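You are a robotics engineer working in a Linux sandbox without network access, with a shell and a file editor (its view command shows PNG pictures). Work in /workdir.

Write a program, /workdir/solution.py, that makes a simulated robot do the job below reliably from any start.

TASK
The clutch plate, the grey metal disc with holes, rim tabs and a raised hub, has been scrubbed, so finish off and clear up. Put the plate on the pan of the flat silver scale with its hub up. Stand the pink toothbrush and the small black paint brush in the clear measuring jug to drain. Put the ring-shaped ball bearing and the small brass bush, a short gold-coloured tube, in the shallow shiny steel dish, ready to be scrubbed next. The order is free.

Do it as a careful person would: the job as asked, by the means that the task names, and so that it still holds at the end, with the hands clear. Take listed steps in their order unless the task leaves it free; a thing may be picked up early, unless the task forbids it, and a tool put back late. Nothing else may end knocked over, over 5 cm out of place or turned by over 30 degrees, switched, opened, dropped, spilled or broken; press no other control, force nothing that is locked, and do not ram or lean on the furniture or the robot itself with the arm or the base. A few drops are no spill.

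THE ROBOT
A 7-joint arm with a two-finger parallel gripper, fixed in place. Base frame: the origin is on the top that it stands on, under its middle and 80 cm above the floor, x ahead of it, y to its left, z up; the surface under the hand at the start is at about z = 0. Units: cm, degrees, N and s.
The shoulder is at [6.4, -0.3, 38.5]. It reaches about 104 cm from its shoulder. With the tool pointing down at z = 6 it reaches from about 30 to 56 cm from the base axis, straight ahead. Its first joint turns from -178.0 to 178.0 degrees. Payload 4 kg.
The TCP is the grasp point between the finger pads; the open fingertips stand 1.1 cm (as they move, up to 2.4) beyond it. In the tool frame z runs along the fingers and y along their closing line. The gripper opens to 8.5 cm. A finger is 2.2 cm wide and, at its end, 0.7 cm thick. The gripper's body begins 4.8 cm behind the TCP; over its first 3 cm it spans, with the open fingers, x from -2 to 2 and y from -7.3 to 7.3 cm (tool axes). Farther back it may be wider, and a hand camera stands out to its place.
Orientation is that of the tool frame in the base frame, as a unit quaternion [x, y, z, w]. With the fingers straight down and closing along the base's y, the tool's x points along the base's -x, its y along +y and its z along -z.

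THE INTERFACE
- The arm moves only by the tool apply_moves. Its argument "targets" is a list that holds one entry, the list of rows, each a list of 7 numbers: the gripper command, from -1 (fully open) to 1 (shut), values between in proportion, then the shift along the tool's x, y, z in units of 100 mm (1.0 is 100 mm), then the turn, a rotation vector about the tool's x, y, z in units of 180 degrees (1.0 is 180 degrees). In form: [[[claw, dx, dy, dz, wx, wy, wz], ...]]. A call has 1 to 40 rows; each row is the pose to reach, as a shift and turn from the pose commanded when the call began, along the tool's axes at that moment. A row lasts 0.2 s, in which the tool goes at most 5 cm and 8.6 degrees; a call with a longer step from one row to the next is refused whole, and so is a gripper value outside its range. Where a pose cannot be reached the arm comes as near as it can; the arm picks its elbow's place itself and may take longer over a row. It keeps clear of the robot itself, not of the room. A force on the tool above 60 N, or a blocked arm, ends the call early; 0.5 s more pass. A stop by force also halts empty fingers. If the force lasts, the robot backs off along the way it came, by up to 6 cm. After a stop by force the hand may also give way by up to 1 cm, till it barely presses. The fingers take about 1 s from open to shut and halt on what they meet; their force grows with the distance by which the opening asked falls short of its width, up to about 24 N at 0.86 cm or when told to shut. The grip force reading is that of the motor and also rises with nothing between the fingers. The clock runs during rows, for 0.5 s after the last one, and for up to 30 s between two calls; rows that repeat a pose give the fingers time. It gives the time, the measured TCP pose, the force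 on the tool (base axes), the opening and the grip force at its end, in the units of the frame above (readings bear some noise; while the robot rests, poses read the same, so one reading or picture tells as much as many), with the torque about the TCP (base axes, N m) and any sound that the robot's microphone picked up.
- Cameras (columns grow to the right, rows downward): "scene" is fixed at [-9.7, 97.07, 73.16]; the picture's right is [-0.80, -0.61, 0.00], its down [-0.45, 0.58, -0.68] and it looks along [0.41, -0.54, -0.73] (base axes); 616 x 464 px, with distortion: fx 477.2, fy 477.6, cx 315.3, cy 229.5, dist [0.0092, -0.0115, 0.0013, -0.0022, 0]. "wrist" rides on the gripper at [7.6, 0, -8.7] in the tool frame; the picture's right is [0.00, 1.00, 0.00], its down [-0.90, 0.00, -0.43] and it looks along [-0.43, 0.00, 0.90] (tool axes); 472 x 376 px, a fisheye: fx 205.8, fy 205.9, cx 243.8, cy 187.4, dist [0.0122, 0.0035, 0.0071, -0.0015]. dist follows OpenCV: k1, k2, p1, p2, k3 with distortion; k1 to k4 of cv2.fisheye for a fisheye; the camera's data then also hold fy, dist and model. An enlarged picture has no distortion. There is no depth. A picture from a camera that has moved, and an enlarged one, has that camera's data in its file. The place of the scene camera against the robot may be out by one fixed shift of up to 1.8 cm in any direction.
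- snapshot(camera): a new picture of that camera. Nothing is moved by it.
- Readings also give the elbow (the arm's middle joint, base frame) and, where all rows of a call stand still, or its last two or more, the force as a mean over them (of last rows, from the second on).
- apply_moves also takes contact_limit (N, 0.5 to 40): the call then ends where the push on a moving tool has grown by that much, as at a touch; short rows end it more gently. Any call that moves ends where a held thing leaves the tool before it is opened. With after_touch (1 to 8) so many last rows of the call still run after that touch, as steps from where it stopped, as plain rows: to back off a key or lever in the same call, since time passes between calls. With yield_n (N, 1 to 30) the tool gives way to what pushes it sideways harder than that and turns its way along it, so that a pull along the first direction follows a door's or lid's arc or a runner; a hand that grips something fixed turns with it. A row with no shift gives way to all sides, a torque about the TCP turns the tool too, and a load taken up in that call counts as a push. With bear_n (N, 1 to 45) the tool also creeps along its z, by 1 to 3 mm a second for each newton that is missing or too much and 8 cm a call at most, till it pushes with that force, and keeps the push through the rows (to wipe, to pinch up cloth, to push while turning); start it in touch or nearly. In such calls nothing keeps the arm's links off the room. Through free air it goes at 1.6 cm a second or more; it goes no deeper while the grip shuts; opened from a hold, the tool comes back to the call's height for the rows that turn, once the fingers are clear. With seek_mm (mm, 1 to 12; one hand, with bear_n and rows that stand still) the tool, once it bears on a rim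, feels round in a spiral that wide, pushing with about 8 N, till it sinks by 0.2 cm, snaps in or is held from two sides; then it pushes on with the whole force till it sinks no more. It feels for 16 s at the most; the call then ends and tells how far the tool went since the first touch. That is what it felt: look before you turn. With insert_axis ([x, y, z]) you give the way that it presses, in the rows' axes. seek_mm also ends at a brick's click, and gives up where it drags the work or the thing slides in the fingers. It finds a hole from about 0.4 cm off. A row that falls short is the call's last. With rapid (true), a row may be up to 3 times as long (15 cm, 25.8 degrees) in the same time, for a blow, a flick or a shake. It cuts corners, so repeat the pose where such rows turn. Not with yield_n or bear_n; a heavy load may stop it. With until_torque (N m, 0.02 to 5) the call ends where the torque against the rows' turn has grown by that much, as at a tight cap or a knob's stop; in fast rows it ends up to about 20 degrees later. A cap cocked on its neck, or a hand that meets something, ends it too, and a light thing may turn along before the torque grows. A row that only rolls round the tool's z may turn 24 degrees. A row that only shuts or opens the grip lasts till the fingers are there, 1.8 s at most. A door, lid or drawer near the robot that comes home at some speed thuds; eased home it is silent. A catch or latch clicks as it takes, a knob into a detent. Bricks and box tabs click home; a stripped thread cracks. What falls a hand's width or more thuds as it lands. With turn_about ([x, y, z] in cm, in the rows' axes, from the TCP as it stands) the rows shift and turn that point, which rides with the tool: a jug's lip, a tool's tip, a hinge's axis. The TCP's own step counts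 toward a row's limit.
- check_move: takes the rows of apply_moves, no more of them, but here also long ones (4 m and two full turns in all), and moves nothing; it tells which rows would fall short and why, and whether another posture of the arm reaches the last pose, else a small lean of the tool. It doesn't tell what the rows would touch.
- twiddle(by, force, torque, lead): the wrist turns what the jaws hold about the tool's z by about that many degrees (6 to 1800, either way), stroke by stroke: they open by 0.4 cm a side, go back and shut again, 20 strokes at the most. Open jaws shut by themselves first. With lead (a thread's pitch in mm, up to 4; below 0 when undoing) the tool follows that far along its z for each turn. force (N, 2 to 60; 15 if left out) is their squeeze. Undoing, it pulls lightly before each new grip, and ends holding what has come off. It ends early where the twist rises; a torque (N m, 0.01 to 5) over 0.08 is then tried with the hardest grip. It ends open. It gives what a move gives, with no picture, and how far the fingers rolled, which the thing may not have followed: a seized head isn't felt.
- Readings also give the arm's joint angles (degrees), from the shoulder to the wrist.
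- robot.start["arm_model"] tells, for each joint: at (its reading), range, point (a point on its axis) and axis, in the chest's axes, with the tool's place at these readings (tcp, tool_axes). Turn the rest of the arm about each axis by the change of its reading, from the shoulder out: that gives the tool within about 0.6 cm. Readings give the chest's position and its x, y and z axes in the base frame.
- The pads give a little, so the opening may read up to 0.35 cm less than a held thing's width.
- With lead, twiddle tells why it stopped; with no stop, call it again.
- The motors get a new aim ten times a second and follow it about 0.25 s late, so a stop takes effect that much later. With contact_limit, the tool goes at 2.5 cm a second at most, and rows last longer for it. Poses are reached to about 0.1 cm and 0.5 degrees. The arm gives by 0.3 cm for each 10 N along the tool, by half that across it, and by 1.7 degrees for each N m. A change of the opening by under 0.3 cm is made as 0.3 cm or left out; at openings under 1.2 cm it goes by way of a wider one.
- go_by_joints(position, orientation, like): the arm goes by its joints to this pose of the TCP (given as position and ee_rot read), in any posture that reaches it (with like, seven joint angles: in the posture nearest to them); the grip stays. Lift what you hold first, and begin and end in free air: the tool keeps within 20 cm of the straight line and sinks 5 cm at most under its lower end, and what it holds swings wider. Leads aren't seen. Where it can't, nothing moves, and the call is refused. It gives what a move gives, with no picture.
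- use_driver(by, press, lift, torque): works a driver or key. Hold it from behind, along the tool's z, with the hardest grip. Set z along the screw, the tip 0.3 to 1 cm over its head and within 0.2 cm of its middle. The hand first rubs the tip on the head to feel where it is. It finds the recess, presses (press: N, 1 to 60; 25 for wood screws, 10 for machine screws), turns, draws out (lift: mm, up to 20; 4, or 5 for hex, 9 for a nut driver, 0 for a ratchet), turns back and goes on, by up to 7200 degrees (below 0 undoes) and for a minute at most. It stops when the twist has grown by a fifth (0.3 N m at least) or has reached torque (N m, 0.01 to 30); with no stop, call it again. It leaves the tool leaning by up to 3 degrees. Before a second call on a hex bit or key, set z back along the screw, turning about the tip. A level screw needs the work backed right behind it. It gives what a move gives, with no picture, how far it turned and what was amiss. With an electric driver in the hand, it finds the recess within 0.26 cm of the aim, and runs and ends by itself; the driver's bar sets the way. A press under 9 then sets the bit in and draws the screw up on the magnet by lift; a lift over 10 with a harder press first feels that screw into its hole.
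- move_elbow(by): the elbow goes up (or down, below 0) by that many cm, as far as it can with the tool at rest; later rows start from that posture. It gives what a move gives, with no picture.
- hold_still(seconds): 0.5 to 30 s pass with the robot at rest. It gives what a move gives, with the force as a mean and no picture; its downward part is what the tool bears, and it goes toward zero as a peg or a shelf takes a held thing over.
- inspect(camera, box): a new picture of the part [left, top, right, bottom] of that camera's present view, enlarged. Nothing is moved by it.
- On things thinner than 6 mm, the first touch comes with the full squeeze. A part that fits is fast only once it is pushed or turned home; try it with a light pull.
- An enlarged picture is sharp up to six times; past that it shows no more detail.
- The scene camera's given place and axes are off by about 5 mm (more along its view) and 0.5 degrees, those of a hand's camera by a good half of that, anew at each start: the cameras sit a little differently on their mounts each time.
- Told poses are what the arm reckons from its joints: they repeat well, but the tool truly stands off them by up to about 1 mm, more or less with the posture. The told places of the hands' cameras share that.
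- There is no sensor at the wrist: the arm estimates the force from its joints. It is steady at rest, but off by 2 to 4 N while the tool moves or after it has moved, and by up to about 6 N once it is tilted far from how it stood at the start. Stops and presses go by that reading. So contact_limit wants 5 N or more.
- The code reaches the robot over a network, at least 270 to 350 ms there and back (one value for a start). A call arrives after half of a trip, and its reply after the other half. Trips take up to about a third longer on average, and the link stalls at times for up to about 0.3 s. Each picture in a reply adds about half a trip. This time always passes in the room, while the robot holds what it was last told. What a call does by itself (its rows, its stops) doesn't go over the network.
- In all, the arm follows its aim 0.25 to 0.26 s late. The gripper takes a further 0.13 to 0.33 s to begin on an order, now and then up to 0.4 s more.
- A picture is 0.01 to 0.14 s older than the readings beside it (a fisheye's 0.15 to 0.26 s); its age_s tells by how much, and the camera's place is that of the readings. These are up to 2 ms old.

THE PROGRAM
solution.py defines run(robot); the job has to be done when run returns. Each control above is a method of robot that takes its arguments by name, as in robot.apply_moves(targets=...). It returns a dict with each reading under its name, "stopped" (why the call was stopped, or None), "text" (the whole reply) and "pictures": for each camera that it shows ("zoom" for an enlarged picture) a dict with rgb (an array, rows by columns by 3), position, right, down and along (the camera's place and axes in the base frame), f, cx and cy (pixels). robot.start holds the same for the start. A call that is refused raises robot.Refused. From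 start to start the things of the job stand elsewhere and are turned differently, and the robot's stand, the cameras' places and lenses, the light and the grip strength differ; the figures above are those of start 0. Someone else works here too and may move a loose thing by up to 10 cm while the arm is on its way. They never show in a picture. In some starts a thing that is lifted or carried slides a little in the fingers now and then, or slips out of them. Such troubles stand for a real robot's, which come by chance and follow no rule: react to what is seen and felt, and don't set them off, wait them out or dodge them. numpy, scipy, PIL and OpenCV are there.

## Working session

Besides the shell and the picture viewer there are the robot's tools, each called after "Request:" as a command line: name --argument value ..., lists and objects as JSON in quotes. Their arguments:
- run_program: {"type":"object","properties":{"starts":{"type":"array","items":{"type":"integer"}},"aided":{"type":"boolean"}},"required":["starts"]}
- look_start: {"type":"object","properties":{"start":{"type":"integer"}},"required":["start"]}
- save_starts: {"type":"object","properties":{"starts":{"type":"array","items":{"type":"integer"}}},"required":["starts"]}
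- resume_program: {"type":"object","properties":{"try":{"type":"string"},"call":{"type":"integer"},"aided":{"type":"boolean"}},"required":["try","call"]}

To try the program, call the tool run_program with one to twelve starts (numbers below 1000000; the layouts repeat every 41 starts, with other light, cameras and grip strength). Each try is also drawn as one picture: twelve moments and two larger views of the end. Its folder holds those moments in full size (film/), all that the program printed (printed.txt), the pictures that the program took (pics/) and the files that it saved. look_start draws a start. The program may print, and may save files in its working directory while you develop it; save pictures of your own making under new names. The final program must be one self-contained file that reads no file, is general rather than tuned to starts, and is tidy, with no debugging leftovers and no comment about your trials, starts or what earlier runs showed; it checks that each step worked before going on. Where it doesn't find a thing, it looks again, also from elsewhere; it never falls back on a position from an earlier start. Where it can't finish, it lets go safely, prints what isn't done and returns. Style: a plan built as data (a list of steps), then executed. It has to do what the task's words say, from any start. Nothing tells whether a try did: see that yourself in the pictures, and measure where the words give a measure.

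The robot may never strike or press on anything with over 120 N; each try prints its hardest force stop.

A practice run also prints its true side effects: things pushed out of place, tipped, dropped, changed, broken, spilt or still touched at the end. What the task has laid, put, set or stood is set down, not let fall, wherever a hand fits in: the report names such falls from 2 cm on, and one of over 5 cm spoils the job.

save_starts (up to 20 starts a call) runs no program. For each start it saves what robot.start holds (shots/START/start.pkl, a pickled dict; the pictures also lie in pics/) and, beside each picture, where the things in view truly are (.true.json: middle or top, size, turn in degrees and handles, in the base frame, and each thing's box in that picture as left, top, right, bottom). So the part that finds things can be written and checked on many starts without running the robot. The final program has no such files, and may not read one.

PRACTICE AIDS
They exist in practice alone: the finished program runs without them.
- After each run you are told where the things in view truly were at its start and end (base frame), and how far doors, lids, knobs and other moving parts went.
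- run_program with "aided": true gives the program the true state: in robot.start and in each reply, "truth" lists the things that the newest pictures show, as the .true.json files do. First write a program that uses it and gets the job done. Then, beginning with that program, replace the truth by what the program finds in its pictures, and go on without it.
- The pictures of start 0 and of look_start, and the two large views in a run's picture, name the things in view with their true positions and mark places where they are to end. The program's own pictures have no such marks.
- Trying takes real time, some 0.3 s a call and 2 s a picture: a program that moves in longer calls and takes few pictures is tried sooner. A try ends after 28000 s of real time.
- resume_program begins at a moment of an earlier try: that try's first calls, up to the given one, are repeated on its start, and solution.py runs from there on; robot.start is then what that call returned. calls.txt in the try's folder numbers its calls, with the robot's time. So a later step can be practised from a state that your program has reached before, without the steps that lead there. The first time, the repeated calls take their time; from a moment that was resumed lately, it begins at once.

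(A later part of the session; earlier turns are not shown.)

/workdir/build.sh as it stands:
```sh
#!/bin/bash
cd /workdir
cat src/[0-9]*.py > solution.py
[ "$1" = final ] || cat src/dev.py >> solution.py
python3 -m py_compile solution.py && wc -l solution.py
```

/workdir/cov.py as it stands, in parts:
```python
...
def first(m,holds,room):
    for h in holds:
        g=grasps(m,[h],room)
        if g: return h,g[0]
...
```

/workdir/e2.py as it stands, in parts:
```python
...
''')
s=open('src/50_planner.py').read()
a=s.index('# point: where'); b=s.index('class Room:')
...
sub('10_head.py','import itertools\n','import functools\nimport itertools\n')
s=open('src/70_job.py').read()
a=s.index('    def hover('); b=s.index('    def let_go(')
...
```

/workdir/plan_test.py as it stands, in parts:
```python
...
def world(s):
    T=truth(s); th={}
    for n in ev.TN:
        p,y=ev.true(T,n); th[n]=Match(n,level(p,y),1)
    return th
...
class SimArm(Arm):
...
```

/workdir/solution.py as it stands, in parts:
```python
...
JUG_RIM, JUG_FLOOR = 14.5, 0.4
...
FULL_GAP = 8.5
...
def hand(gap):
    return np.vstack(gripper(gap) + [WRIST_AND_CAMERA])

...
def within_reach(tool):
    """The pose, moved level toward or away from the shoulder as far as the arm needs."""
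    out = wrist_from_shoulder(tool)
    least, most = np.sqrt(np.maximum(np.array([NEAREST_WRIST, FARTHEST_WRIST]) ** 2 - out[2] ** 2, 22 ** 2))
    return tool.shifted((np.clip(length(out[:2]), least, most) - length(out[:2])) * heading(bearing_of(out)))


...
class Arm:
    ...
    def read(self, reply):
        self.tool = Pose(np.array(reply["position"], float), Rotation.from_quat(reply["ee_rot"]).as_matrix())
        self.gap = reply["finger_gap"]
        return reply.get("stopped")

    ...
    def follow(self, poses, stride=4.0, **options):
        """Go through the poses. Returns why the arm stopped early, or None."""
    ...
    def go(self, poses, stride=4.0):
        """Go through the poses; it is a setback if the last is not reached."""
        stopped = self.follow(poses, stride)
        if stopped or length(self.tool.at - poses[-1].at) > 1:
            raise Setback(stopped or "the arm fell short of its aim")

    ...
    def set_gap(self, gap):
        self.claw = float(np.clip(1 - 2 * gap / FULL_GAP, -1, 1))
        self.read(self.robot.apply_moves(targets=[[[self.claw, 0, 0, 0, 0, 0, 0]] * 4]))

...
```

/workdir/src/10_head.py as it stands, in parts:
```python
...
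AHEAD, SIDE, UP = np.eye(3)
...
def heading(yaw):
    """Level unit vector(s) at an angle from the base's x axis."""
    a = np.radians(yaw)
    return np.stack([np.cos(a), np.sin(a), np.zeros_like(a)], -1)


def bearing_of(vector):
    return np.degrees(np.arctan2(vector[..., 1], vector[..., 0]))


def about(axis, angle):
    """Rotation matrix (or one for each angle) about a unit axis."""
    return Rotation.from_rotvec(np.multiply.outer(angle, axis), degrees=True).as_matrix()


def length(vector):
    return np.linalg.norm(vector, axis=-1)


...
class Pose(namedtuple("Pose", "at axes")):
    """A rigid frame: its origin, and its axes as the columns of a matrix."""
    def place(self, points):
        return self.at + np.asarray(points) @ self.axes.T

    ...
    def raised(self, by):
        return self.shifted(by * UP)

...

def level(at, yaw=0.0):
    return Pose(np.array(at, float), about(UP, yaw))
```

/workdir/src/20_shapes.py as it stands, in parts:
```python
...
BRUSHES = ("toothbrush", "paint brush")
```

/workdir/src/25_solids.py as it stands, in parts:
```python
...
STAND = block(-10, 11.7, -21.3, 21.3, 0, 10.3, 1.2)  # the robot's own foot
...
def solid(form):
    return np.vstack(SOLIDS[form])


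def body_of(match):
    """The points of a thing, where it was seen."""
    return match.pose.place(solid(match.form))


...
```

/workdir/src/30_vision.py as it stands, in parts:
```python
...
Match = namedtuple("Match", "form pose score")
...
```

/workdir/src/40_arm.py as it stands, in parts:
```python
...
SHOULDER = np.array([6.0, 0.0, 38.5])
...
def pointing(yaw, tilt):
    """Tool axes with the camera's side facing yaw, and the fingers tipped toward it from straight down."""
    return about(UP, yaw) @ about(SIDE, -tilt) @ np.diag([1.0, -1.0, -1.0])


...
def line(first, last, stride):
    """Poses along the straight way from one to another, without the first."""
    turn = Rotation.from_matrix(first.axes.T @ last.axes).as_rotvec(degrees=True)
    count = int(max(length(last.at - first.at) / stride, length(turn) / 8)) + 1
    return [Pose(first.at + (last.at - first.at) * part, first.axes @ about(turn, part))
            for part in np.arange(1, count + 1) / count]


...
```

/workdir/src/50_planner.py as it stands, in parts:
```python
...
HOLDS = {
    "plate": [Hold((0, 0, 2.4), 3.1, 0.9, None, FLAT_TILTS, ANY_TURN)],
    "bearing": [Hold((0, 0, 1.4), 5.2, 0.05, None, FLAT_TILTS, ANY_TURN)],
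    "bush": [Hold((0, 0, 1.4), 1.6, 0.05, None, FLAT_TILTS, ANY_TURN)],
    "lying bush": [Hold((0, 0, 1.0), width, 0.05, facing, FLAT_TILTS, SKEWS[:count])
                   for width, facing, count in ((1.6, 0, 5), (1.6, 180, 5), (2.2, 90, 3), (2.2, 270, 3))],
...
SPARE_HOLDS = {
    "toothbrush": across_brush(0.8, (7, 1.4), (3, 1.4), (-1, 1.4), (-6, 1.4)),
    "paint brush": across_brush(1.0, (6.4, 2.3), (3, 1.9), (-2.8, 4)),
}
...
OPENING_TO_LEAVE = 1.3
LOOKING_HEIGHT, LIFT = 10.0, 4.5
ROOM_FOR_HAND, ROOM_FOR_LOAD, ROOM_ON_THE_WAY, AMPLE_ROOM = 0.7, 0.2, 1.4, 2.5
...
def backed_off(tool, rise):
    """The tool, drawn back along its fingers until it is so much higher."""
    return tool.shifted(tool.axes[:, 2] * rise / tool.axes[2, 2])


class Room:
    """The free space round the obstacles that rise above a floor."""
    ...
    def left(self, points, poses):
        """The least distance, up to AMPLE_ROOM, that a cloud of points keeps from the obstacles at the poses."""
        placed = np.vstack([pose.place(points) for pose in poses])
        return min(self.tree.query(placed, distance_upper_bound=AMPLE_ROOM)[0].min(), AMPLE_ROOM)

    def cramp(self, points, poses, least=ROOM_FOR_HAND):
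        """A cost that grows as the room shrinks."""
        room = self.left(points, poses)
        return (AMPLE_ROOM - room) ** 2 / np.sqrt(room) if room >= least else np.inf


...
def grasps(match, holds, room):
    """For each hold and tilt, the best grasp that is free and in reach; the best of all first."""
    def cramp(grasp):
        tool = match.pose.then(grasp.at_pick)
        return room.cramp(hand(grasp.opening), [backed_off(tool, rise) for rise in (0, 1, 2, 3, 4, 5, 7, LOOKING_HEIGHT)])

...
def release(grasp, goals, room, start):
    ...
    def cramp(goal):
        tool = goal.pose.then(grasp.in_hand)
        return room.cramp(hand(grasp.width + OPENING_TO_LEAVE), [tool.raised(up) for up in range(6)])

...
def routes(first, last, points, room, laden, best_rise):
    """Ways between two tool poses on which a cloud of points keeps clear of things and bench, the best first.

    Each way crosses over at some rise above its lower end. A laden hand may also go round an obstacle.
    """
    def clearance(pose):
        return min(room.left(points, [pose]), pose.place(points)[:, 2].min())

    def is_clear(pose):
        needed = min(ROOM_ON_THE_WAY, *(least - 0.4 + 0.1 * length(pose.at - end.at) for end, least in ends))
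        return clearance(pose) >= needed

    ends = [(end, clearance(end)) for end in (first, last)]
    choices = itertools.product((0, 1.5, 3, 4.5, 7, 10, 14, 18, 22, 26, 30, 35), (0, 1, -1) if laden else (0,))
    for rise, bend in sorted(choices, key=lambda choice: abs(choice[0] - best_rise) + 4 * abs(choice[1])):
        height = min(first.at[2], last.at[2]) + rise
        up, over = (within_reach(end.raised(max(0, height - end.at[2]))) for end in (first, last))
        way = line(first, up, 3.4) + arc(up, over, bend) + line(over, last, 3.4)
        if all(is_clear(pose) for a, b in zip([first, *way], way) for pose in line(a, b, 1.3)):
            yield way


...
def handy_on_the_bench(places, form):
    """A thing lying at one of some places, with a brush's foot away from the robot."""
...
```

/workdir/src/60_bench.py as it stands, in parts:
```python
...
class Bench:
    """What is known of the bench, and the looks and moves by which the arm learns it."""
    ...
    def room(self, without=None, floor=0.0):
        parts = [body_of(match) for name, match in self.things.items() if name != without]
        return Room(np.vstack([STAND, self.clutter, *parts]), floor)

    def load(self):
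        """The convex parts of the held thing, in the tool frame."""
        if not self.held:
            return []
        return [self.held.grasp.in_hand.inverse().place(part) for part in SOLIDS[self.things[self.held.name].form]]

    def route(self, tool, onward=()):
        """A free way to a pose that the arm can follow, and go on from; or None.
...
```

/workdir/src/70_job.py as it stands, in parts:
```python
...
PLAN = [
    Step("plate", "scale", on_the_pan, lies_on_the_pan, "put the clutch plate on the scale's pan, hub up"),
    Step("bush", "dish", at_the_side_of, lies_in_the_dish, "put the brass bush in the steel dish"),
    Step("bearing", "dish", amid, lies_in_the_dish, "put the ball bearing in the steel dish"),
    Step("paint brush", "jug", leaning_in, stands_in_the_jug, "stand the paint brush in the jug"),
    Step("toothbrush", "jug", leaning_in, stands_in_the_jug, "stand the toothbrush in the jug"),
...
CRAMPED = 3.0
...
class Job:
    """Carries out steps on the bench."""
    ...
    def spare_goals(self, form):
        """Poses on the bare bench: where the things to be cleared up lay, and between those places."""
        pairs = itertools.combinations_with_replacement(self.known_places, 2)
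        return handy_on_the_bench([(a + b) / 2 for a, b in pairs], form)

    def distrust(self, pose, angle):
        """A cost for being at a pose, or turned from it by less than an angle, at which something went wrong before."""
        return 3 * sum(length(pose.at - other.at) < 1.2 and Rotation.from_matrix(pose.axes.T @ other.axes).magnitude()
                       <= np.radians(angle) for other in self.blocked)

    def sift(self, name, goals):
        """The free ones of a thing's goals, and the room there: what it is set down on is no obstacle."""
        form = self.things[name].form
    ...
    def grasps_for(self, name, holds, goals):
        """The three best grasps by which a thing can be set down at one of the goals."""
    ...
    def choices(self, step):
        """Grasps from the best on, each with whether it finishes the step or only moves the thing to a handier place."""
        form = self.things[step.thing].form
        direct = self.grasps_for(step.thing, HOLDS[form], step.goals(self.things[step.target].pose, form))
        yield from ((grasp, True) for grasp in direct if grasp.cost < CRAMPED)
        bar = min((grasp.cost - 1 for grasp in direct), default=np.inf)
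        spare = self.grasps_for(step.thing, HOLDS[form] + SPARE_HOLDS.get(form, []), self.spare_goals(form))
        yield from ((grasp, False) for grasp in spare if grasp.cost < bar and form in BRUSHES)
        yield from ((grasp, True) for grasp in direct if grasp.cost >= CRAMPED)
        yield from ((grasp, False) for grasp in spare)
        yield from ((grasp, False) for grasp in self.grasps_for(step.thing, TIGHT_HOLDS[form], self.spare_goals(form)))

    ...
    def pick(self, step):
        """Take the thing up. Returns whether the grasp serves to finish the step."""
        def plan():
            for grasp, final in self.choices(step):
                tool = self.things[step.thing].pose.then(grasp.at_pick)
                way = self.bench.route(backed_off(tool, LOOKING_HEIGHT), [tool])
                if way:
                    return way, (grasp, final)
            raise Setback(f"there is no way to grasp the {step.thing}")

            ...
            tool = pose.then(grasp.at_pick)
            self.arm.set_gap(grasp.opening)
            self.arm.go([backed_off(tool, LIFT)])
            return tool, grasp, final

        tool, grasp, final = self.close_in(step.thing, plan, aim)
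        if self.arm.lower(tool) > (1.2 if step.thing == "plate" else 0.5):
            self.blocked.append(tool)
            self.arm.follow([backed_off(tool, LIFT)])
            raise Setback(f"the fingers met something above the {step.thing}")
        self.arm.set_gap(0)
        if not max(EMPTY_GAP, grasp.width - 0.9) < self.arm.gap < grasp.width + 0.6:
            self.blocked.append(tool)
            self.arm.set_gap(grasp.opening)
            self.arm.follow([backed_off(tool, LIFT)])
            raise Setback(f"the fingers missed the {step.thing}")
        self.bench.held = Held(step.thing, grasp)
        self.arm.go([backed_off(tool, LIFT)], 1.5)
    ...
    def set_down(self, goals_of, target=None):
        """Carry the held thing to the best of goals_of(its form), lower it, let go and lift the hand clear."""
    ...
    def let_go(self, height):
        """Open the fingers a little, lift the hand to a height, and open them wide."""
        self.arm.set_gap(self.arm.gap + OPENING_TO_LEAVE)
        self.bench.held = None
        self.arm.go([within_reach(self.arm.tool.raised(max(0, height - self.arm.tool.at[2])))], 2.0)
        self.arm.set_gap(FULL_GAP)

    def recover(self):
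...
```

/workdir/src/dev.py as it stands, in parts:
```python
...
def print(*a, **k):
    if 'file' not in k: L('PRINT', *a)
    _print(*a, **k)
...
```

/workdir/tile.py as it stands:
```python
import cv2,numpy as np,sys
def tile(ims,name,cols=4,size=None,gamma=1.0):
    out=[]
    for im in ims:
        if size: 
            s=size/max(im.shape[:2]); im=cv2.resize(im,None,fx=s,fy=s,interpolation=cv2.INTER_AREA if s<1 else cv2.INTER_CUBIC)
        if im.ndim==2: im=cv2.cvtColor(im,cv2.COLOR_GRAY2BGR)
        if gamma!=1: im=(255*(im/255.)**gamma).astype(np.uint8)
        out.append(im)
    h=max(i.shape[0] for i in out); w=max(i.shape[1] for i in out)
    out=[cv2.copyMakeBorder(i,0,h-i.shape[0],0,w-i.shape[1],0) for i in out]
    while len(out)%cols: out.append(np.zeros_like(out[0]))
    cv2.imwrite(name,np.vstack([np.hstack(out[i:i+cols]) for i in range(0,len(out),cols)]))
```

```bash
cd /workdir && cp -r src src_bak5 && python3 - <<'E'
import re
def sub(path, old, new):
    s=open(path).read(); assert s.count(old)==1,(path,old,s.count(old)); open(path,'w').write(s.replace(old,new))
sub('src/10_head.py','''def level(at, yaw=0.0):''','''def angle_between(first, second):
    return np.degrees(Rotation.from_matrix(first.axes.T @ second.axes).magnitude())


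def level(at, yaw=0.0):''')
sub('src/50_planner.py','''        return room.cramp(hand(grasp.width + OPENING_TO_LEAVE), [tool.raised(up) for up in range(6)])''',
'''        return room.cramp(hand(grasp.width + OPENING_TO_LEAVE), [tool.raised(up) for up in np.arange(0, JUG_RIM, 1.2)])''')
sub('src/50_planner.py','''    Each way crosses over at some rise above its lower end. A laden hand may also go round an obstacle.
''','''    Each way crosses over at some rise above its lower end. A laden hand may also go round an obstacle.
    Near a cramped end less room will do, but it has to grow as the hand shifts or turns from there.
''')
sub('src/50_planner.py','''        needed = min(ROOM_ON_THE_WAY, *(least - 0.4 + 0.1 * length(pose.at - end.at) for end, least in ends))
        return clearance(pose) >= needed
''','''        needs = [least - 0.4 + length(pose.at - end.at) / 10 + angle_between(pose, end) / 40 for end, least in ends]
        return clearance(pose) >= min(ROOM_ON_THE_WAY, *needs)
''')
sub('src/60_bench.py','''    def load(self):''','''    def is_roomy(self, tool):
        """Whether the hand has ample room at a pose even when wide open."""
        return self.room().left(hand(FULL_GAP), [tool]) >= AMPLE_ROOM

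    def load(self):''')
sub('src/70_job.py','''        return 3 * sum(length(pose.at - other.at) < 1.2 and Rotation.from_matrix(pose.axes.T @ other.axes).magnitude()
                       <= np.radians(angle) for other in self.blocked)
''','''        return 3 * sum(length(pose.at - other.at) < 1.2 and angle_between(pose, other) <= angle for other in self.blocked)
''')
sub('src/70_job.py','''                way = self.bench.route(backed_off(tool, LOOKING_HEIGHT), [tool])
                if way:
                    return way, (grasp, final)
''','''                above = backed_off(tool, LOOKING_HEIGHT)
                if grasp.opening < self.arm.gap - 0.3 and not self.bench.is_roomy(above):
                    self.arm.set_gap(grasp.opening)
                way = self.bench.route(above, [tool])
                if way:
                    return way, (grasp, final)
''')
s=open('src/70_job.py').read()
s=s.replace("            self.arm.follow([backed_off(tool, LIFT)])\n","            self.arm.follow([backed_off(tool, LOOKING_HEIGHT)])\n")
open('src/70_job.py','w').write(s)
sub('src/70_job.py','''        """Open the fingers a little, lift the hand to a height, and open them wide."""
        self.arm.set_gap(self.arm.gap + OPENING_TO_LEAVE)
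        self.bench.held = None
        self.arm.go([within_reach(self.arm.tool.raised(max(0, height - self.arm.tool.at[2])))], 2.0)
        self.arm.set_gap(FULL_GAP)
''','''        """Loosen the grip, lift the hand to a height and on till it has room, and open it wide."""
        if self.bench.held:
            self.arm.set_gap(self.arm.gap + OPENING_TO_LEAVE)
            self.bench.held = None
        rise = max(0, height - self.arm.tool.at[2])
        poses = [within_reach(self.arm.tool.raised(rise + more)) for more in range(0, 13, 3)]
        self.arm.go([next(filter(self.bench.is_roomy, poses), poses[-1])], 2.0)
        self.arm.set_gap(FULL_GAP)
''')
E
./build.sh final; diff final_v2.py solution.py; cat kk.py | head -20; cat moved_test.py; cat lay.py | head -30
```

```text
1366 solution.py
72a73,76
> def angle_between(first, second):
>     return np.degrees(Rotation.from_matrix(first.axes.T @ second.axes).magnitude())
> 
> 
721c725
<         return room.cramp(hand(grasp.width + OPENING_TO_LEAVE), [tool.raised(up) for up in range(6)])
---
>         return room.cramp(hand(grasp.width + OPENING_TO_LEAVE), [tool.raised(up) for up in np.arange(0, JUG_RIM, 1.2)])
736a741
>     Near a cramped end less room will do, but it has to grow as the hand shifts or turns from there.
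742,743c747,748
<         needed = min(ROOM_ON_THE_WAY, *(least - 0.4 + 0.1 * length(pose.at - end.at) for end, least in ends))
<         return clearance(pose) >= needed
---
>         needs = [least - 0.4 + length(pose.at - end.at) / 10 + angle_between(pose, end) / 40 for end, least in ends]
>         return clearance(pose) >= min(ROOM_ON_THE_WAY, *needs)
881a887,890
>     def is_roomy(self, tool):
>         """Whether the hand has ample room at a pose even when wide open."""
>         return self.room().left(hand(FULL_GAP), [tool]) >= AMPLE_ROOM
> 
1138,1139c1147
<         return 3 * sum(length(pose.at - other.at) < 1.2 and Rotation.from_matrix(pose.axes.T @ other.axes).magnitude()
<                        <= np.radians(angle) for other in self.blocked)
---
>         return 3 * sum(length(pose.at - other.at) < 1.2 and angle_between(pose, other) <= angle for other in self.blocked)
1200c1208,1211
<                 way = self.bench.route(backed_off(tool, LOOKING_HEIGHT), [tool])
---
>                 above = backed_off(tool, LOOKING_HEIGHT)
>                 if grasp.opening < self.arm.gap - 0.3 and not self.bench.is_roomy(above):
>                     self.arm.set_gap(grasp.opening)
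>                 way = self.bench.route(above, [tool])
1218c1229
<             self.arm.follow([backed_off(tool, LIFT)])
---
>             self.arm.follow([backed_off(tool, LOOKING_HEIGHT)])
1224c1235
<             self.arm.follow([backed_off(tool, LIFT)])
---
>             self.arm.follow([backed_off(tool, LOOKING_HEIGHT)])
1272,1275c1283,1289
<         """Open the fingers a little, lift the hand to a height, and open them wide."""
<         self.arm.set_gap(self.arm.gap + OPENING_TO_LEAVE)
<         self.bench.held = None
<         self.arm.go([within_reach(self.arm.tool.raised(max(0, height - self.arm.tool.at[2])))], 2.0)
---
>         """Loosen the grip, lift the hand to a height and on till it has room, and open it wide."""
>         if self.bench.held:
>             self.arm.set_gap(self.arm.gap + OPENING_TO_LEAVE)
>             self.bench.held = None
>         rise = max(0, height - self.arm.tool.at[2])
>         poses = [within_reach(self.arm.tool.raised(rise + more)) for more in range(0, 13, 3)]
>         self.arm.go([next(filter(self.bench.is_roomy, poses), poses[-1])], 2.0)
import pickle,glob,sys,time,os
os.chdir('/workdir')
for f in sorted(glob.glob('src/[0-9]*.py')): exec(open(f).read())
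from tile import tile
class FakeArm(Arm):
    def __init__(s,d): s.tool=Pose(*d['tool']); s.gap=d['gap']; s.pics=d['pics']
    def box_round(s,p): return None
    def pictures(s,b,t): return s.pics
def load(run,n):
    d=pickle.load(open(glob.glob(f'runs/{run}/k{n:03d}_*.pkl')[0],'rb'))
    b=Bench.__new__(Bench); b.arm=FakeArm(d); b.things={k:Match(v[0],Pose(*v[1]),v[2]) for k,v in d['things'].items()}
    b.held=None; b.load=lambda:d['load']
    c=f'runs/{run}/clutter.npy'; b.clutter=np.load(c).astype(float) if os.path.exists(c) else np.zeros((0,3))
    return b,d
def draw(view,probes,pose):
    im=view.grain.copy()
    im=cv2.cvtColor(im,cv2.COLOR_GRAY2BGR); im[view.seen==128]//=3
    for (u,v),w in zip(view.pixels(pose.place(probes[:,:3])),probes[:,6:].sum(1)): cv2.circle(im,(int(u),int(v)),1,(0,255,0) if w>0 else (0,0,255),-1)
    return im
from plan_test import *
import itertools
def foot(m): return m.pose.place(solid(m.form))[:,:2]
def trial(seed):
    rng=np.random.default_rng(seed); s=int(rng.integers(41)); th=world(s); C2=th['scale'].pose.place(C)
    k=int(rng.integers(5)); step=PLAN[k]; n=step.thing
    for st in PLAN[:k]: del th[st.thing]
    form='lying bush' if n=='bush' and rng.random()<.4 else n
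    others={o:foot(m) for o,m in th.items() if o!=n}; others['clutter']=C2[:,:2]; others['stand']=STAND[:,:2]
    trees={o:cKDTree(p) for o,p in others.items()}
    for _ in range(60):
        m=Match(form,level(th[n].pose.at+rng.uniform(4,10)*heading(rng.uniform(0,360)),th[n].pose.yaw+rng.uniform(-180,180)*(1 if 'brush' not in n else .25)),1)
        f=foot(m); g={o:t.query(f)[0].min() for o,t in trees.items()}; o=min(g,key=g.get)
        ins=any(length(m.pose.at-th[q].pose.at)<7 for q in ('dish','jug','scale'))
        if .45<g[o]<1.5 and not ins: break
    else: return
    j=Job.__new__(Job); b=j.bench=Bench.__new__(Bench); j.arm=b.arm=SimArm(); j.blocked=[]; w=world(s); j.known_places=[w[q].pose.at for q in w if q in HOLDS]
    th[n]=m; j.things=b.things=th; b.held=None; b.clutter=C2
    t0=time.time(); c=next(j.choices(step),None)
    if c:
        G,fin=c; tool=m.pose.then(G.at_pick); r=b.room(n).left(hand(G.opening),[backed_off(tool,h) for h in np.arange(0,10,.5)])
    print(seed,s,form,'by',o,f'{g[o]:.1f} r{length((m.pose.at-SHOULDER)[:2]):.0f}',f"{'final' if fin else 'stage'} c{G.cost:.1f} t{np.degrees(np.arcsin(G.in_hand.axes[2,0])):.0f} room {r:.1f}" if c else 'NONE',f'{time.time()-t0:.0f}s',flush=True)
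if __name__=='__main__':
    for i in eval(sys.argv[1]): trial(i)
import json,pickle,glob,numpy as np
def truth(s):
    t=json.load(open(f'shots/{s}/pics/000_scene.true.json'))
    w=json.load(open(f'shots/{s}/pics/000_wrist.true.json'))
    d={x['name']:x for x in w['things']}; d.update({x['name']:x for x in t['things']})
    return d
if __name__=='__main__':
  allo={}
  for s in range(60):
    d=truth(s); st=pickle.load(open(f'shots/{s}/start.pkl','rb'))
    sc=d.get('parts scale pan')
    if sc is None: print(s,'no scale'); continue
    a=np.radians(sc['yaw']+90); R=np.array([[np.cos(a),np.sin(a)],[-np.sin(a),np.cos(a)]])
    o=np.array(sc['top'][:2])
    f=lambda p: R@(np.array(p[:2])-o)
    line=f"{s:2d} rot{sc['yaw']+90:5.0f} base({f([0,0])[0]:4.0f},{f([0,0])[1]:4.0f}) scale r{np.hypot(*o):3.0f}|"
    for n in ['clutch plate','bolt dish','ball bearing','brass bush','measuring jug','oil brush','toothbrush']:
        if n in d:
            p=f(d[n]['centre']); line+=f" {n.split()[-1][:4]}({p[0]:3.0f},{p[1]:3.0f},{(d[n]['yaw']-sc['yaw']-90+180)%360-180:4.0f}) r{np.hypot(*d[n]['centre'][:2]):2.0f}"
            if d[n]['tilt']>4: line+='TILT'
        else: line+=' '+n+' MISSING'
    for n,x in d.items():
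        if 'centre' in x: allo.setdefault(n,(np.round(f(x['centre']),1),x['centre'][2],x.get('size'),None if 'yaw' not in x else x['yaw']-sc['yaw']-90))
    if s<44: print(line)
  for n,v in allo.items(): print(n,v)
```

```bash
cd /workdir && sed -i "s#glob.glob('src/\[0-9\]\*.py')#glob.glob(os.environ.get('SRC','src')+'/[0-9]*.py')#" kk.py && cat > audit.py <<'E'
from plan_test import *
import plan_test
class Audit(SimArm):
    def note(s,poses,what):
        b=s.bench; r=b.room(s.thing,1.0)
        if b.held: pass
        H=hand(round(s.gap,1))
        steps=[q for a,c in zip([s.tool,*poses],poses) for q in line(a,c,1.0)]
        v=min(r.left(H,[q]) for q in steps)
        if v<s.worst[0]: s.worst=(v,what+('L' if b.held else 'E'))
    def go(s,p,stride=0): s.note(p,'way' if len(p)>1 else 'line'); SimArm.go(s,p)
    def lower(s,p): s.note([p],'low'); return SimArm.lower(s,p)
    def set_gap(s,g): SimArm.set_gap(s,g); s.note([s.tool],'gap')
def run_one(s,seed=None):
    j=Job.__new__(Job); b=j.bench=Bench.__new__(Bench); j.arm=b.arm=Audit(); j.arm.bench=b; j.blocked=[]; j.things=b.things=world(s); b.held=None
    b.clutter=b.things['scale'].pose.place(C); b.glance=lambda n:True; j.arm.follow=j.arm.go; b.measure_held_brush=lambda:0
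    az=bearing_of(b.things['plate'].pose.at-SHOULDER)
    j.arm.tool=Pose(SHOULDER*[1,1,0]+45*heading(az)+30*UP,pointing(az,0))
    j.known_places=[m.pose.at for n,m in j.things.items() if n in HOLDS]
    ch=j.choices
    def choices(step):
        for g,f in ch(step): j.arm.width=g.width; j.g=g; yield g,f
    j.choices=choices; out=f'{s:2d}'; t0=time.time()
    for step in PLAN:
        out+=' | '+step.thing[:2]; j.arm.thing=step.thing; j.arm.worst=(9,'')
        try:
            for k in range(4):
                final=j.pick(step)
                if final: j.set_down(lambda form: step.goals(j.things[step.target].pose, form), step.target); break
                j.set_down(j.spare_goals); out+=' S'
            else: out+=' LOOP'
            P=j.things[step.thing].pose
            if step.thing=='paint brush':
                J=j.things['jug'].pose.at; d=heading(P.yaw); ax=about(UP,P.yaw)@about(SIDE,21-90)
                j.things[step.thing]=Match(step.thing,Pose(J+.1*d+.7*UP-ax@[-8.8,0,.65],ax),1)
            az=bearing_of(P.at-SHOULDER); j.arm.tool=within_reach(Pose(P.at*[1,1,0]+(37 if 'brush' in step.thing else 30)*UP,pointing(az,10)))
        except Setback as e: out+=f' FAIL({e})'; b.held=None; j.arm.gap=8.5; j.arm.tool=within_reach(j.arm.tool.raised(20))
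        v,w=j.arm.worst; out+=f' {v:.1f}'+(f' {w}' if v<1.4 else '')+('!!' if v<0.9 else '')
    print(out,f'{time.time()-t0:.0f}s',flush=True)
if __name__=='__main__':
    for s in eval(sys.argv[1]): run_one(s)
E
export OMP_NUM_THREADS=1 OPENBLAS_NUM_THREADS=1
(timeout 560 python3 audit.py "range(0,41,2)" > /tmp/a_new0.txt 2>&1 &) ; timeout 560 python3 audit.py "range(1,41,2)" > /tmp/a_new1.txt 2>&1; sleep 5; sort -n /tmp/a_new0.txt /tmp/a_new1.txt
```

```text
 0 | pl 0.8 lowL!! | bu 0.9 gapL | be 1.4 gapL | pa S 2.3 | to 1.8 34s
 1 | pl 0.8 lowL!! | bu 1.0 gapL | be 1.4 gapL | pa 2.2 | to 2.0 31s
 2 | pl 0.9 lowL!! | bu 1.2 gapL | be 1.2 gapL | pa S 2.0 | to 2.5 32s
 3 | pl 0.8 lowL!! | bu 1.0 gapL | be 1.3 gapL | pa S 2.3 | to 1.8 40s
 4 | pl 0.8 lowL!! | bu 1.0 gapL | be 1.3 gapL | pa S 1.9 | to 2.1 38s
 5 | pl 0.8 lowL!! | bu 1.3 gapL | be 0.8 lowL!! | pa 2.0 | to 1.7 24s
 6 | pl 0.8 lowL!! | bu 1.1 gapL | be 1.3 gapL | pa S 2.3 | to 1.8 38s
 7 | pl 0.9 lowL!! | bu 1.2 gapL | be 1.2 gapL | pa 2.3 | to 1.7 30s
 8 | pl 0.8 lowL!! | bu 1.0 gapL | be 1.4 gapL | pa S 2.3 | to 1.8 33s
 9 | pl 0.8 lowL!! | bu 1.0 gapL | be 1.3 gapL | pa S 1.9 | to 1.8 43s
10 | pl 0.8 lowL!! | bu 1.0 gapL | be 1.3 gapL | pa S 2.3 | to 1.8 36s
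11 | pl 0.8 lowL!! | bu 1.1 gapL | be 1.2 gapL | pa S 1.9 | to 2.0 29s
12 | pl 0.8 lowL!! | bu 1.0 gapL | be 1.4 gapL | pa 1.9 | to 2.1 33s
13 | pl 0.8 lowL!! | bu 1.0 gapL | be 1.5 | pa 1.4 | to 1.7 33s
14 | pl 0.8 lowL!! | bu 1.0 gapL | be 1.4 gapL | pa S 2.3 | to 2.1 39s
15 | pl 0.8 lowL!! | bu 1.0 gapL | be 1.4 gapL | pa 2.3 | to 1.8 28s
16 | pl 0.8 lowL!! | bu 1.1 gapL | be 1.3 gapL | pa S 2.3 | to 1.9 42s
17 | pl 0.8 lowL!! | bu 1.1 gapL | be 1.5 | pa S 1.9 | to 1.8 32s
18 | pl 0.8 lowL!! | bu 1.0 gapL | be 1.3 gapL | pa S 2.3 | to 1.8 40s
19 | pl 0.8 lowL!! | bu 1.0 gapL | be 1.3 gapL | pa S 2.2 | to 1.8 41s
20 | pl 0.8 lowL!! | bu 1.0 gapL | be 1.4 | pa 2.0 | to 1.9 34s
21 | pl 0.8 lowL!! | bu 1.1 gapL | be 1.5 | pa S 1.5 | to 1.7 36s
22 | pl 0.8 lowL!! | bu 1.0 gapL | be 1.3 gapL | pa S 2.3 | to 1.8 39s
23 | pl 0.8 lowL!! | bu 1.1 gapL | be 1.5 | pa 2.2 | to 2.1 33s
24 | pl 0.8 lowL!! | bu 1.1 gapL | be 1.4 gapL | pa S 1.9 | to 2.1 35s
25 | pl 0.8 lowL!! | bu 1.1 gapL | be 1.8 | pa 2.3 | to 2.1 25s
26 | pl 0.8 lowL!! | bu 1.1 gapL | be 1.5 | pa S 1.9 | to 2.1 37s
27 | pl 0.8 lowL!! | bu 1.1 gapL | be 1.3 gapL | pa S 2.0 | to 1.7 37s
28 | pl 0.8 lowL!! | bu 1.0 gapL | be 1.3 gapL | pa 2.0 | to 1.9 31s
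29 | pl 0.8 lowL!! | bu 1.0 gapL | be 1.4 gapL | pa S 2.0 | to 1.9 38s
31 | pl 0.8 lowL!! | bu 1.0 gapL | be 1.4 | pa S 2.2 | to 2.1 34s
```

```bash
cd /workdir && cat > audit2.py <<'E'
from audit import *
def foot(m): return m.pose.place(solid(m.form))[:,:2]
class JugAudit(Audit):
    def note(s,poses,what):
        r=Room(body_of(s.bench.things['jug'])); H=hand(round(s.gap,1))
        v=min(r.left(H,[q]) for a,c in zip([s.tool,*poses],poses) for q in line(a,c,1.0))
        if v<s.worst[0]: s.worst=(v,what+('L' if s.bench.held else 'E'))
def trial(seed):
    rng=np.random.default_rng(seed); s=int(rng.integers(41)); th=world(s); C2=th['scale'].pose.place(C)
    k=int(rng.integers(5)); step=PLAN[k]; n=step.thing
    for st in PLAN[:k]: del th[st.thing]
    others={o:foot(m) for o,m in th.items() if o!=n}; others['clutter']=C2[:,:2]; others['stand']=STAND[:,:2]
    trees={o:cKDTree(p) for o,p in others.items()}
    for _ in range(300):
        m=Match(n,level(th[n].pose.at+rng.uniform(4,10)*heading(rng.uniform(0,360)),th[n].pose.yaw+rng.uniform(-180,180)*(1 if 'brush' not in n else .25)),1)
        f=foot(m); g={o:t.query(f)[0].min() for o,t in trees.items()}
        ins=any(length(m.pose.at-th[q].pose.at)<7 for q in ('dish','jug','scale'))
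        if min(g.values())>.8 and g['jug']<4 and not ins: break
    else: return
    j=Job.__new__(Job); b=j.bench=Bench.__new__(Bench); j.arm=b.arm=JugAudit(); j.arm.bench=b; j.blocked=[]; w=world(s); j.known_places=[w[q].pose.at for q in w if q in HOLDS]
    th[n]=m; j.things=b.things=th; b.held=None; b.clutter=C2; b.glance=lambda n:True; j.arm.follow=j.arm.go; b.measure_held_brush=lambda:0
    az=bearing_of(w['plate'].pose.at-SHOULDER); j.arm.tool=Pose(SHOULDER*[1,1,0]+45*heading(az)+30*UP,pointing(az,0))
    ch=j.choices
    def choices(step):
        for g,f in ch(step): j.arm.width=g.width; yield g,f
    j.choices=choices; t0=time.time(); j.arm.worst=(9,''); out=''
    try:
        for _ in range(4):
            if j.pick(step): j.set_down(lambda form: step.goals(j.things[step.target].pose, form), step.target); break
            j.set_down(j.spare_goals); out+='S'
        else: out+=' LOOP'
    except Setback as e: out+=f' FAIL({e})'
    print(seed,s,n[:5],f"{g['jug']:.1f}",out,f'{j.arm.worst[0]:.1f}',j.arm.worst[1],f'{time.time()-t0:.0f}s',flush=True)
for i in eval(sys.argv[1]): trial(i)
E
export OMP_NUM_THREADS=1 OPENBLAS_NUM_THREADS=1
(SRC=src_bak5 timeout 540 python3 audit2.py "range(200)" > /tmp/b_old.txt 2>&1 &) ; timeout 540 python3 audit2.py "range(200)" > /tmp/b_new.txt 2>&1; sleep 3; paste -d'|' /tmp/b_old.txt /tmp/b_new.txt | column -t -s'|'
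```

```text
bash: column: command not found
```

```bash
paste -d'|' /tmp/b_old.txt /tmp/b_new.txt | awk -F'|' '{printf "%-62s | %s\n",$1,$2}'
```

```text
2 34 bush 2.4  2.3 lowE 3s                                     | 2 34 bush 2.4  2.3 lowE 3s
3 33 plate 3.4  2.5 wayE 0s                                    | 3 33 plate 3.4  2.5 wayE 0s
4 29 tooth 2.3 S 2.2 gapL 17s                                  | 4 29 tooth 2.3 S 2.2 gapL 20s
5 27 tooth 2.8 S 2.2 gapL 17s                                  | 5 27 tooth 2.8 S 2.2 gapL 20s
8 29 bush 3.5  1.7 lowE 4s                                     | 8 29 bush 3.5  1.7 lowE 6s
9 17 tooth 3.7 SSSS LOOP 2.5 wayE 29s                          | 9 17 tooth 3.7 SSSS LOOP 2.5 wayE 32s
10 31 tooth 3.7 S 2.3 gapL 19s                                 | 10 31 tooth 3.7 S 2.3 gapL 18s
13 36 tooth 2.9 S 2.2 gapL 20s                                 | 13 36 tooth 2.9 S 2.2 gapL 18s
14 6 tooth 3.8 S 2.2 gapL 24s                                  | 14 6 tooth 3.8 S 2.2 gapL 23s
17 30 tooth 1.7  2.3 gapL 10s                                  | 17 30 tooth 1.7  2.3 gapL 9s
18 36 bush 2.8  2.3 lowE 4s                                    | 18 36 bush 2.8  2.3 lowE 7s
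20 36 bush 2.9  2.2 lowE 4s                                    | 20 36 bush 2.9  2.2 lowE 5s
26 35 beari 3.2  2.2 wayE 9s                                   | 26 35 beari 3.2  2.2 wayE 14s
28 27 tooth 3.7  2.1 gapL 12s                                  | 28 27 tooth 3.7  2.1 gapL 12s
31 22 tooth 2.6 S 2.2 gapL 17s                                 | 31 22 tooth 2.6 S 2.2 gapL 18s
39 40 beari 3.4  2.4 lowE 16s                                  | 39 40 beari 3.4  2.4 lowE 36s
41 27 tooth 2.5 S 2.2 gapL 27s                                 | 41 27 tooth 2.5 S 2.2 gapL 27s
45 37 beari 2.8  1.9 lowE 10s                                  | 45 37 beari 2.8  1.9 lowE 15s
46 20 tooth 3.4  1.5 lowE 17s                                  | 46 20 tooth 3.4  1.5 lowE 18s
48 5 bush 1.5  1.4 lowE 4s                                     | 48 5 bush 1.5  1.4 lowE 4s
51 15 tooth 2.2 S 2.2 gapL 31s                                 | 51 15 tooth 2.2 S 2.2 gapL 29s
55 39 tooth 2.0 SSSS LOOP 2.2 lowE 34s                         | 55 39 tooth 2.0 SSSS LOOP 2.2 lowE 33s
60 7 bush 3.1  FAIL(there is no way to grasp the bush) 9.0  3s | 60 7 bush 3.1  FAIL(there is no way to grasp the bush) 9.0  3s
64 20 tooth 3.7 S 2.2 gapL 27s                                 | 64 20 tooth 3.7 S 2.2 gapL 30s
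66 38 tooth 3.9  2.1 gapL 18s                                  | 66 38 tooth 3.9  2.1 gapL 19s
69 2 beari 3.3  2.2 lowE 10s                                   | 69 2 beari 3.3  2.2 lowE 14s
70 26 bush 3.9  2.1 lowE 3s                                    | 70 26 bush 3.9  2.1 lowE 5s
71 39 bush 3.1  2.2 lowE 2s                                    | 71 39 bush 3.1  2.2 lowE 3s
72 39 tooth 3.1  1.1 lowE 13s                                  | 72 39 tooth 3.1  1.1 lowE 12s
73 33 beari 2.9  2.3 lowE 17s                                  | 73 33 beari 2.9  2.3 lowE 27s
74 8 tooth 1.4 S 2.1 lineE 22s                                 | 
76 23 tooth 2.0 S 1.5 lowE 29s                                 | 
79 4 tooth 2.7  2.1 gapL 16s                                   | 
```

```bash
cd /workdir && sed -e "s/for g,f in ch(step): j.arm.width=g.width; yield g,f/for g,f in ch(step): j.arm.width=g.width; m=j.things[n]; print('   at',m.pose.at.round(1),'yaw',round(m.pose.yaw),'r',round(length((m.pose.at-SHOULDER)[:2])),'az',round(float(bearing_of(m.pose.at-SHOULDER))),'final' if f else 'stage',round(g.cost,2),'tilt',round(np.degrees(np.arcsin(g.in_hand.axes[2,0]))),g.at_pick.at.round(1),'direct',[round(x.cost,2) for x in grasps(m,HOLDS[m.form],b.room(n))],flush=True); yield g,f/" -e "s/    ch=j.choices/    ch=j.choices; print({o:(q.pose.at[:2].round(0).tolist(),round(q.pose.yaw)) for o,q in th.items()},[p[:2].round(0).tolist() for p in j.known_places])/" audit2.py > audit3.py; export OMP_NUM_THREADS=1; (python3 audit3.py "[9,60]" > /tmp/c1.txt 2>&1 &); python3 audit3.py "[55]"; sleep 8; cat /tmp/c1.txt
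```

```text
{'scale': ([87.0, 26.0], -45), 'dish': ([74.0, 48.0], -121), 'jug': ([40.0, -1.0], -135), 'toothbrush': ([53.0, -2.0], 123)} [[67.0, 16.0], [64.0, 31.0], [37.0, 10.0], [61.0, -2.0], [74.0, -10.0]]
   at [53.3 -1.9  0. ] yaw 123 r 47 az -2 stage 0.22 tilt 0 [-1.   0.   2.5] direct []
   at [60.8 -1.5  0. ] yaw 165 r 55 az -2 stage 0.01 tilt 0 [-6.   0.   2.5] direct []
   at [60.8 -1.5  0. ] yaw 180 r 55 az -2 stage 0.0 tilt 0 [-6.   0.   2.5] direct []
   at [60.8 -1.5  0. ] yaw 180 r 55 az -2 stage 0.0 tilt 0 [-6.   0.   2.5] direct []
55 39 tooth 2.0 SSSS LOOP 2.2 lowE 35s
{'scale': ([80.0, 19.0], -45), 'dish': ([68.0, 42.0], 22), 'jug': ([36.0, -2.0], -156), 'toothbrush': ([49.0, -12.0], 105)} [[66.0, 4.0], [45.0, 19.0], [59.0, 23.0], [54.0, -9.0], [75.0, -15.0]]
   at [ 49.1 -12.1   0. ] yaw 105 r 45 az -16 stage 0.19 tilt 0 [3.  0.  2.5] direct []
   at [59.6 -2.1  0. ] yaw 165 r 54 az -2 stage 0.01 tilt 0 [-6.   0.   2.5] direct []
   at [60.2  2.1  0. ] yaw 180 r 54 az 2 stage 0.0 tilt 0 [-6.   0.   2.5] direct []
   at [60.2  2.1  0. ] yaw 180 r 54 az 2 stage 0.0 tilt 0 [-6.   0.   2.5] direct []
9 17 tooth 3.7 SSSS LOOP 2.5 wayE 41s
```

```bash
cd /workdir && tail -3 /tmp/c1.txt && python3 - <<'E'
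def sub(path, old, new):
    s=open(path).read(); assert s.count(old)==1,(path,old,s.count(old)); open(path,'w').write(s.replace(old,new))
sub('src/70_job.py','''        """Poses on the bare bench: where the things to be cleared up lay, and between those places."""
        pairs = itertools.combinations_with_replacement(self.known_places, 2)
        return handy_on_the_bench([(a + b) / 2 for a, b in pairs], form)
''','''        """Poses on the bare bench: where the things to be cleared up lay, and between those places.

        For a brush they are the dearer, the harder it is to take it up from there for the jug.
        """
        def next_grasp(goal):
            return min([2 * CRAMPED] + [grasp.cost for grasp in grasps(Match(form, goal.pose, 1), HOLDS[form], room)])

        pairs = itertools.combinations_with_replacement(self.known_places, 2)
        goals, room = handy_on_the_bench([(a + b) / 2 for a, b in pairs], form), self.bench.room(form)
        return [goal._replace(cost=goal.cost + next_grasp(goal)) for goal in goals] if form in BRUSHES else goals
''')
sub('src/70_job.py','''        spare = self.grasps_for(step.thing, HOLDS[form] + SPARE_HOLDS.get(form, []), self.spare_goals(form))
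''','''        places = self.spare_goals(form)
        spare = self.grasps_for(step.thing, HOLDS[form] + SPARE_HOLDS.get(form, []), places)
''')
sub('src/70_job.py','''TIGHT_HOLDS[form], self.spare_goals(form)))''','''TIGHT_HOLDS[form], places))''')
E
./build.sh final; export OMP_NUM_THREADS=1; (python3 audit3.py "[9]" > /tmp/c1.txt 2>&1 &); python3 audit3.py "[55]"; sleep 5; cat /tmp/c1.txt
```

```text
9 17 tooth 3.7 SSSS LOOP 2.5 wayE 41s
{'scale': ([80.0, -43.0], -90), 'dish': ([86.0, -16.0], -65), 'jug': ([28.0, -29.0], 180), 'bearing': ([65.0, -18.0], 142), 'bush': ([17.0, -24.0], 153), 'toothbrush': ([42.0, -44.0], 35), 'paint brush': ([50.0, -61.0], 114)} [[62.0, -36.0], [65.0, -18.0], [24.0, -19.0], [42.0, -44.0], [50.0, -61.0]]
60 7 bush 3.1  FAIL(there is no way to grasp the bush) 9.0  3s
1374 solution.py
{'scale': ([87.0, 26.0], -45), 'dish': ([74.0, 48.0], -121), 'jug': ([40.0, -1.0], -135), 'toothbrush': ([53.0, -2.0], 123)} [[67.0, 16.0], [64.0, 31.0], [37.0, 10.0], [61.0, -2.0], [74.0, -10.0]]
   at [53.3 -1.9  0. ] yaw 123 r 47 az -2 stage 0.22 tilt 0 [-1.   0.   2.5] direct []
   at [62.6 14.8  0. ] yaw 180 r 58 az 15 final 0.06 tilt 30 [ 8.  -0.   2.8] direct [np.float64(0.06), np.float64(0.18)]
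55 39 tooth 2.0 S 2.2 lowE 27s
{'scale': ([80.0, 19.0], -45), 'dish': ([68.0, 42.0], 22), 'jug': ([36.0, -2.0], -156), 'toothbrush': ([49.0, -12.0], 105)} [[66.0, 4.0], [45.0, 19.0], [59.0, 23.0], [54.0, -9.0], [75.0, -15.0]]
   at [ 49.1 -12.1   0. ] yaw 105 r 45 az -16 stage 0.19 tilt 0 [3.  0.  2.5] direct []
   at [62.3 13.6  0. ] yaw 165 r 58 az 14 final 0.07 tilt 30 [ 8.  -0.   2.8] direct [np.float64(0.07), np.float64(0.22), np.float64(0.26)]
9 17 tooth 3.7 S 2.3 gapL 32s
```

```bash
cd /workdir && awk 'length>124{print FILENAME": "FNR": "length}' solution.py; python3 -m pyflakes solution.py 2>&1 | head; grep -n "open(\|pickle\|truth" solution.py; cp solution.py final_v3.py; md5sum solution.py
```

```text
python3.13: No module named pyflakes
8b4cf1ad2dc03ae33a2ec07d4f179219  solution.py
```

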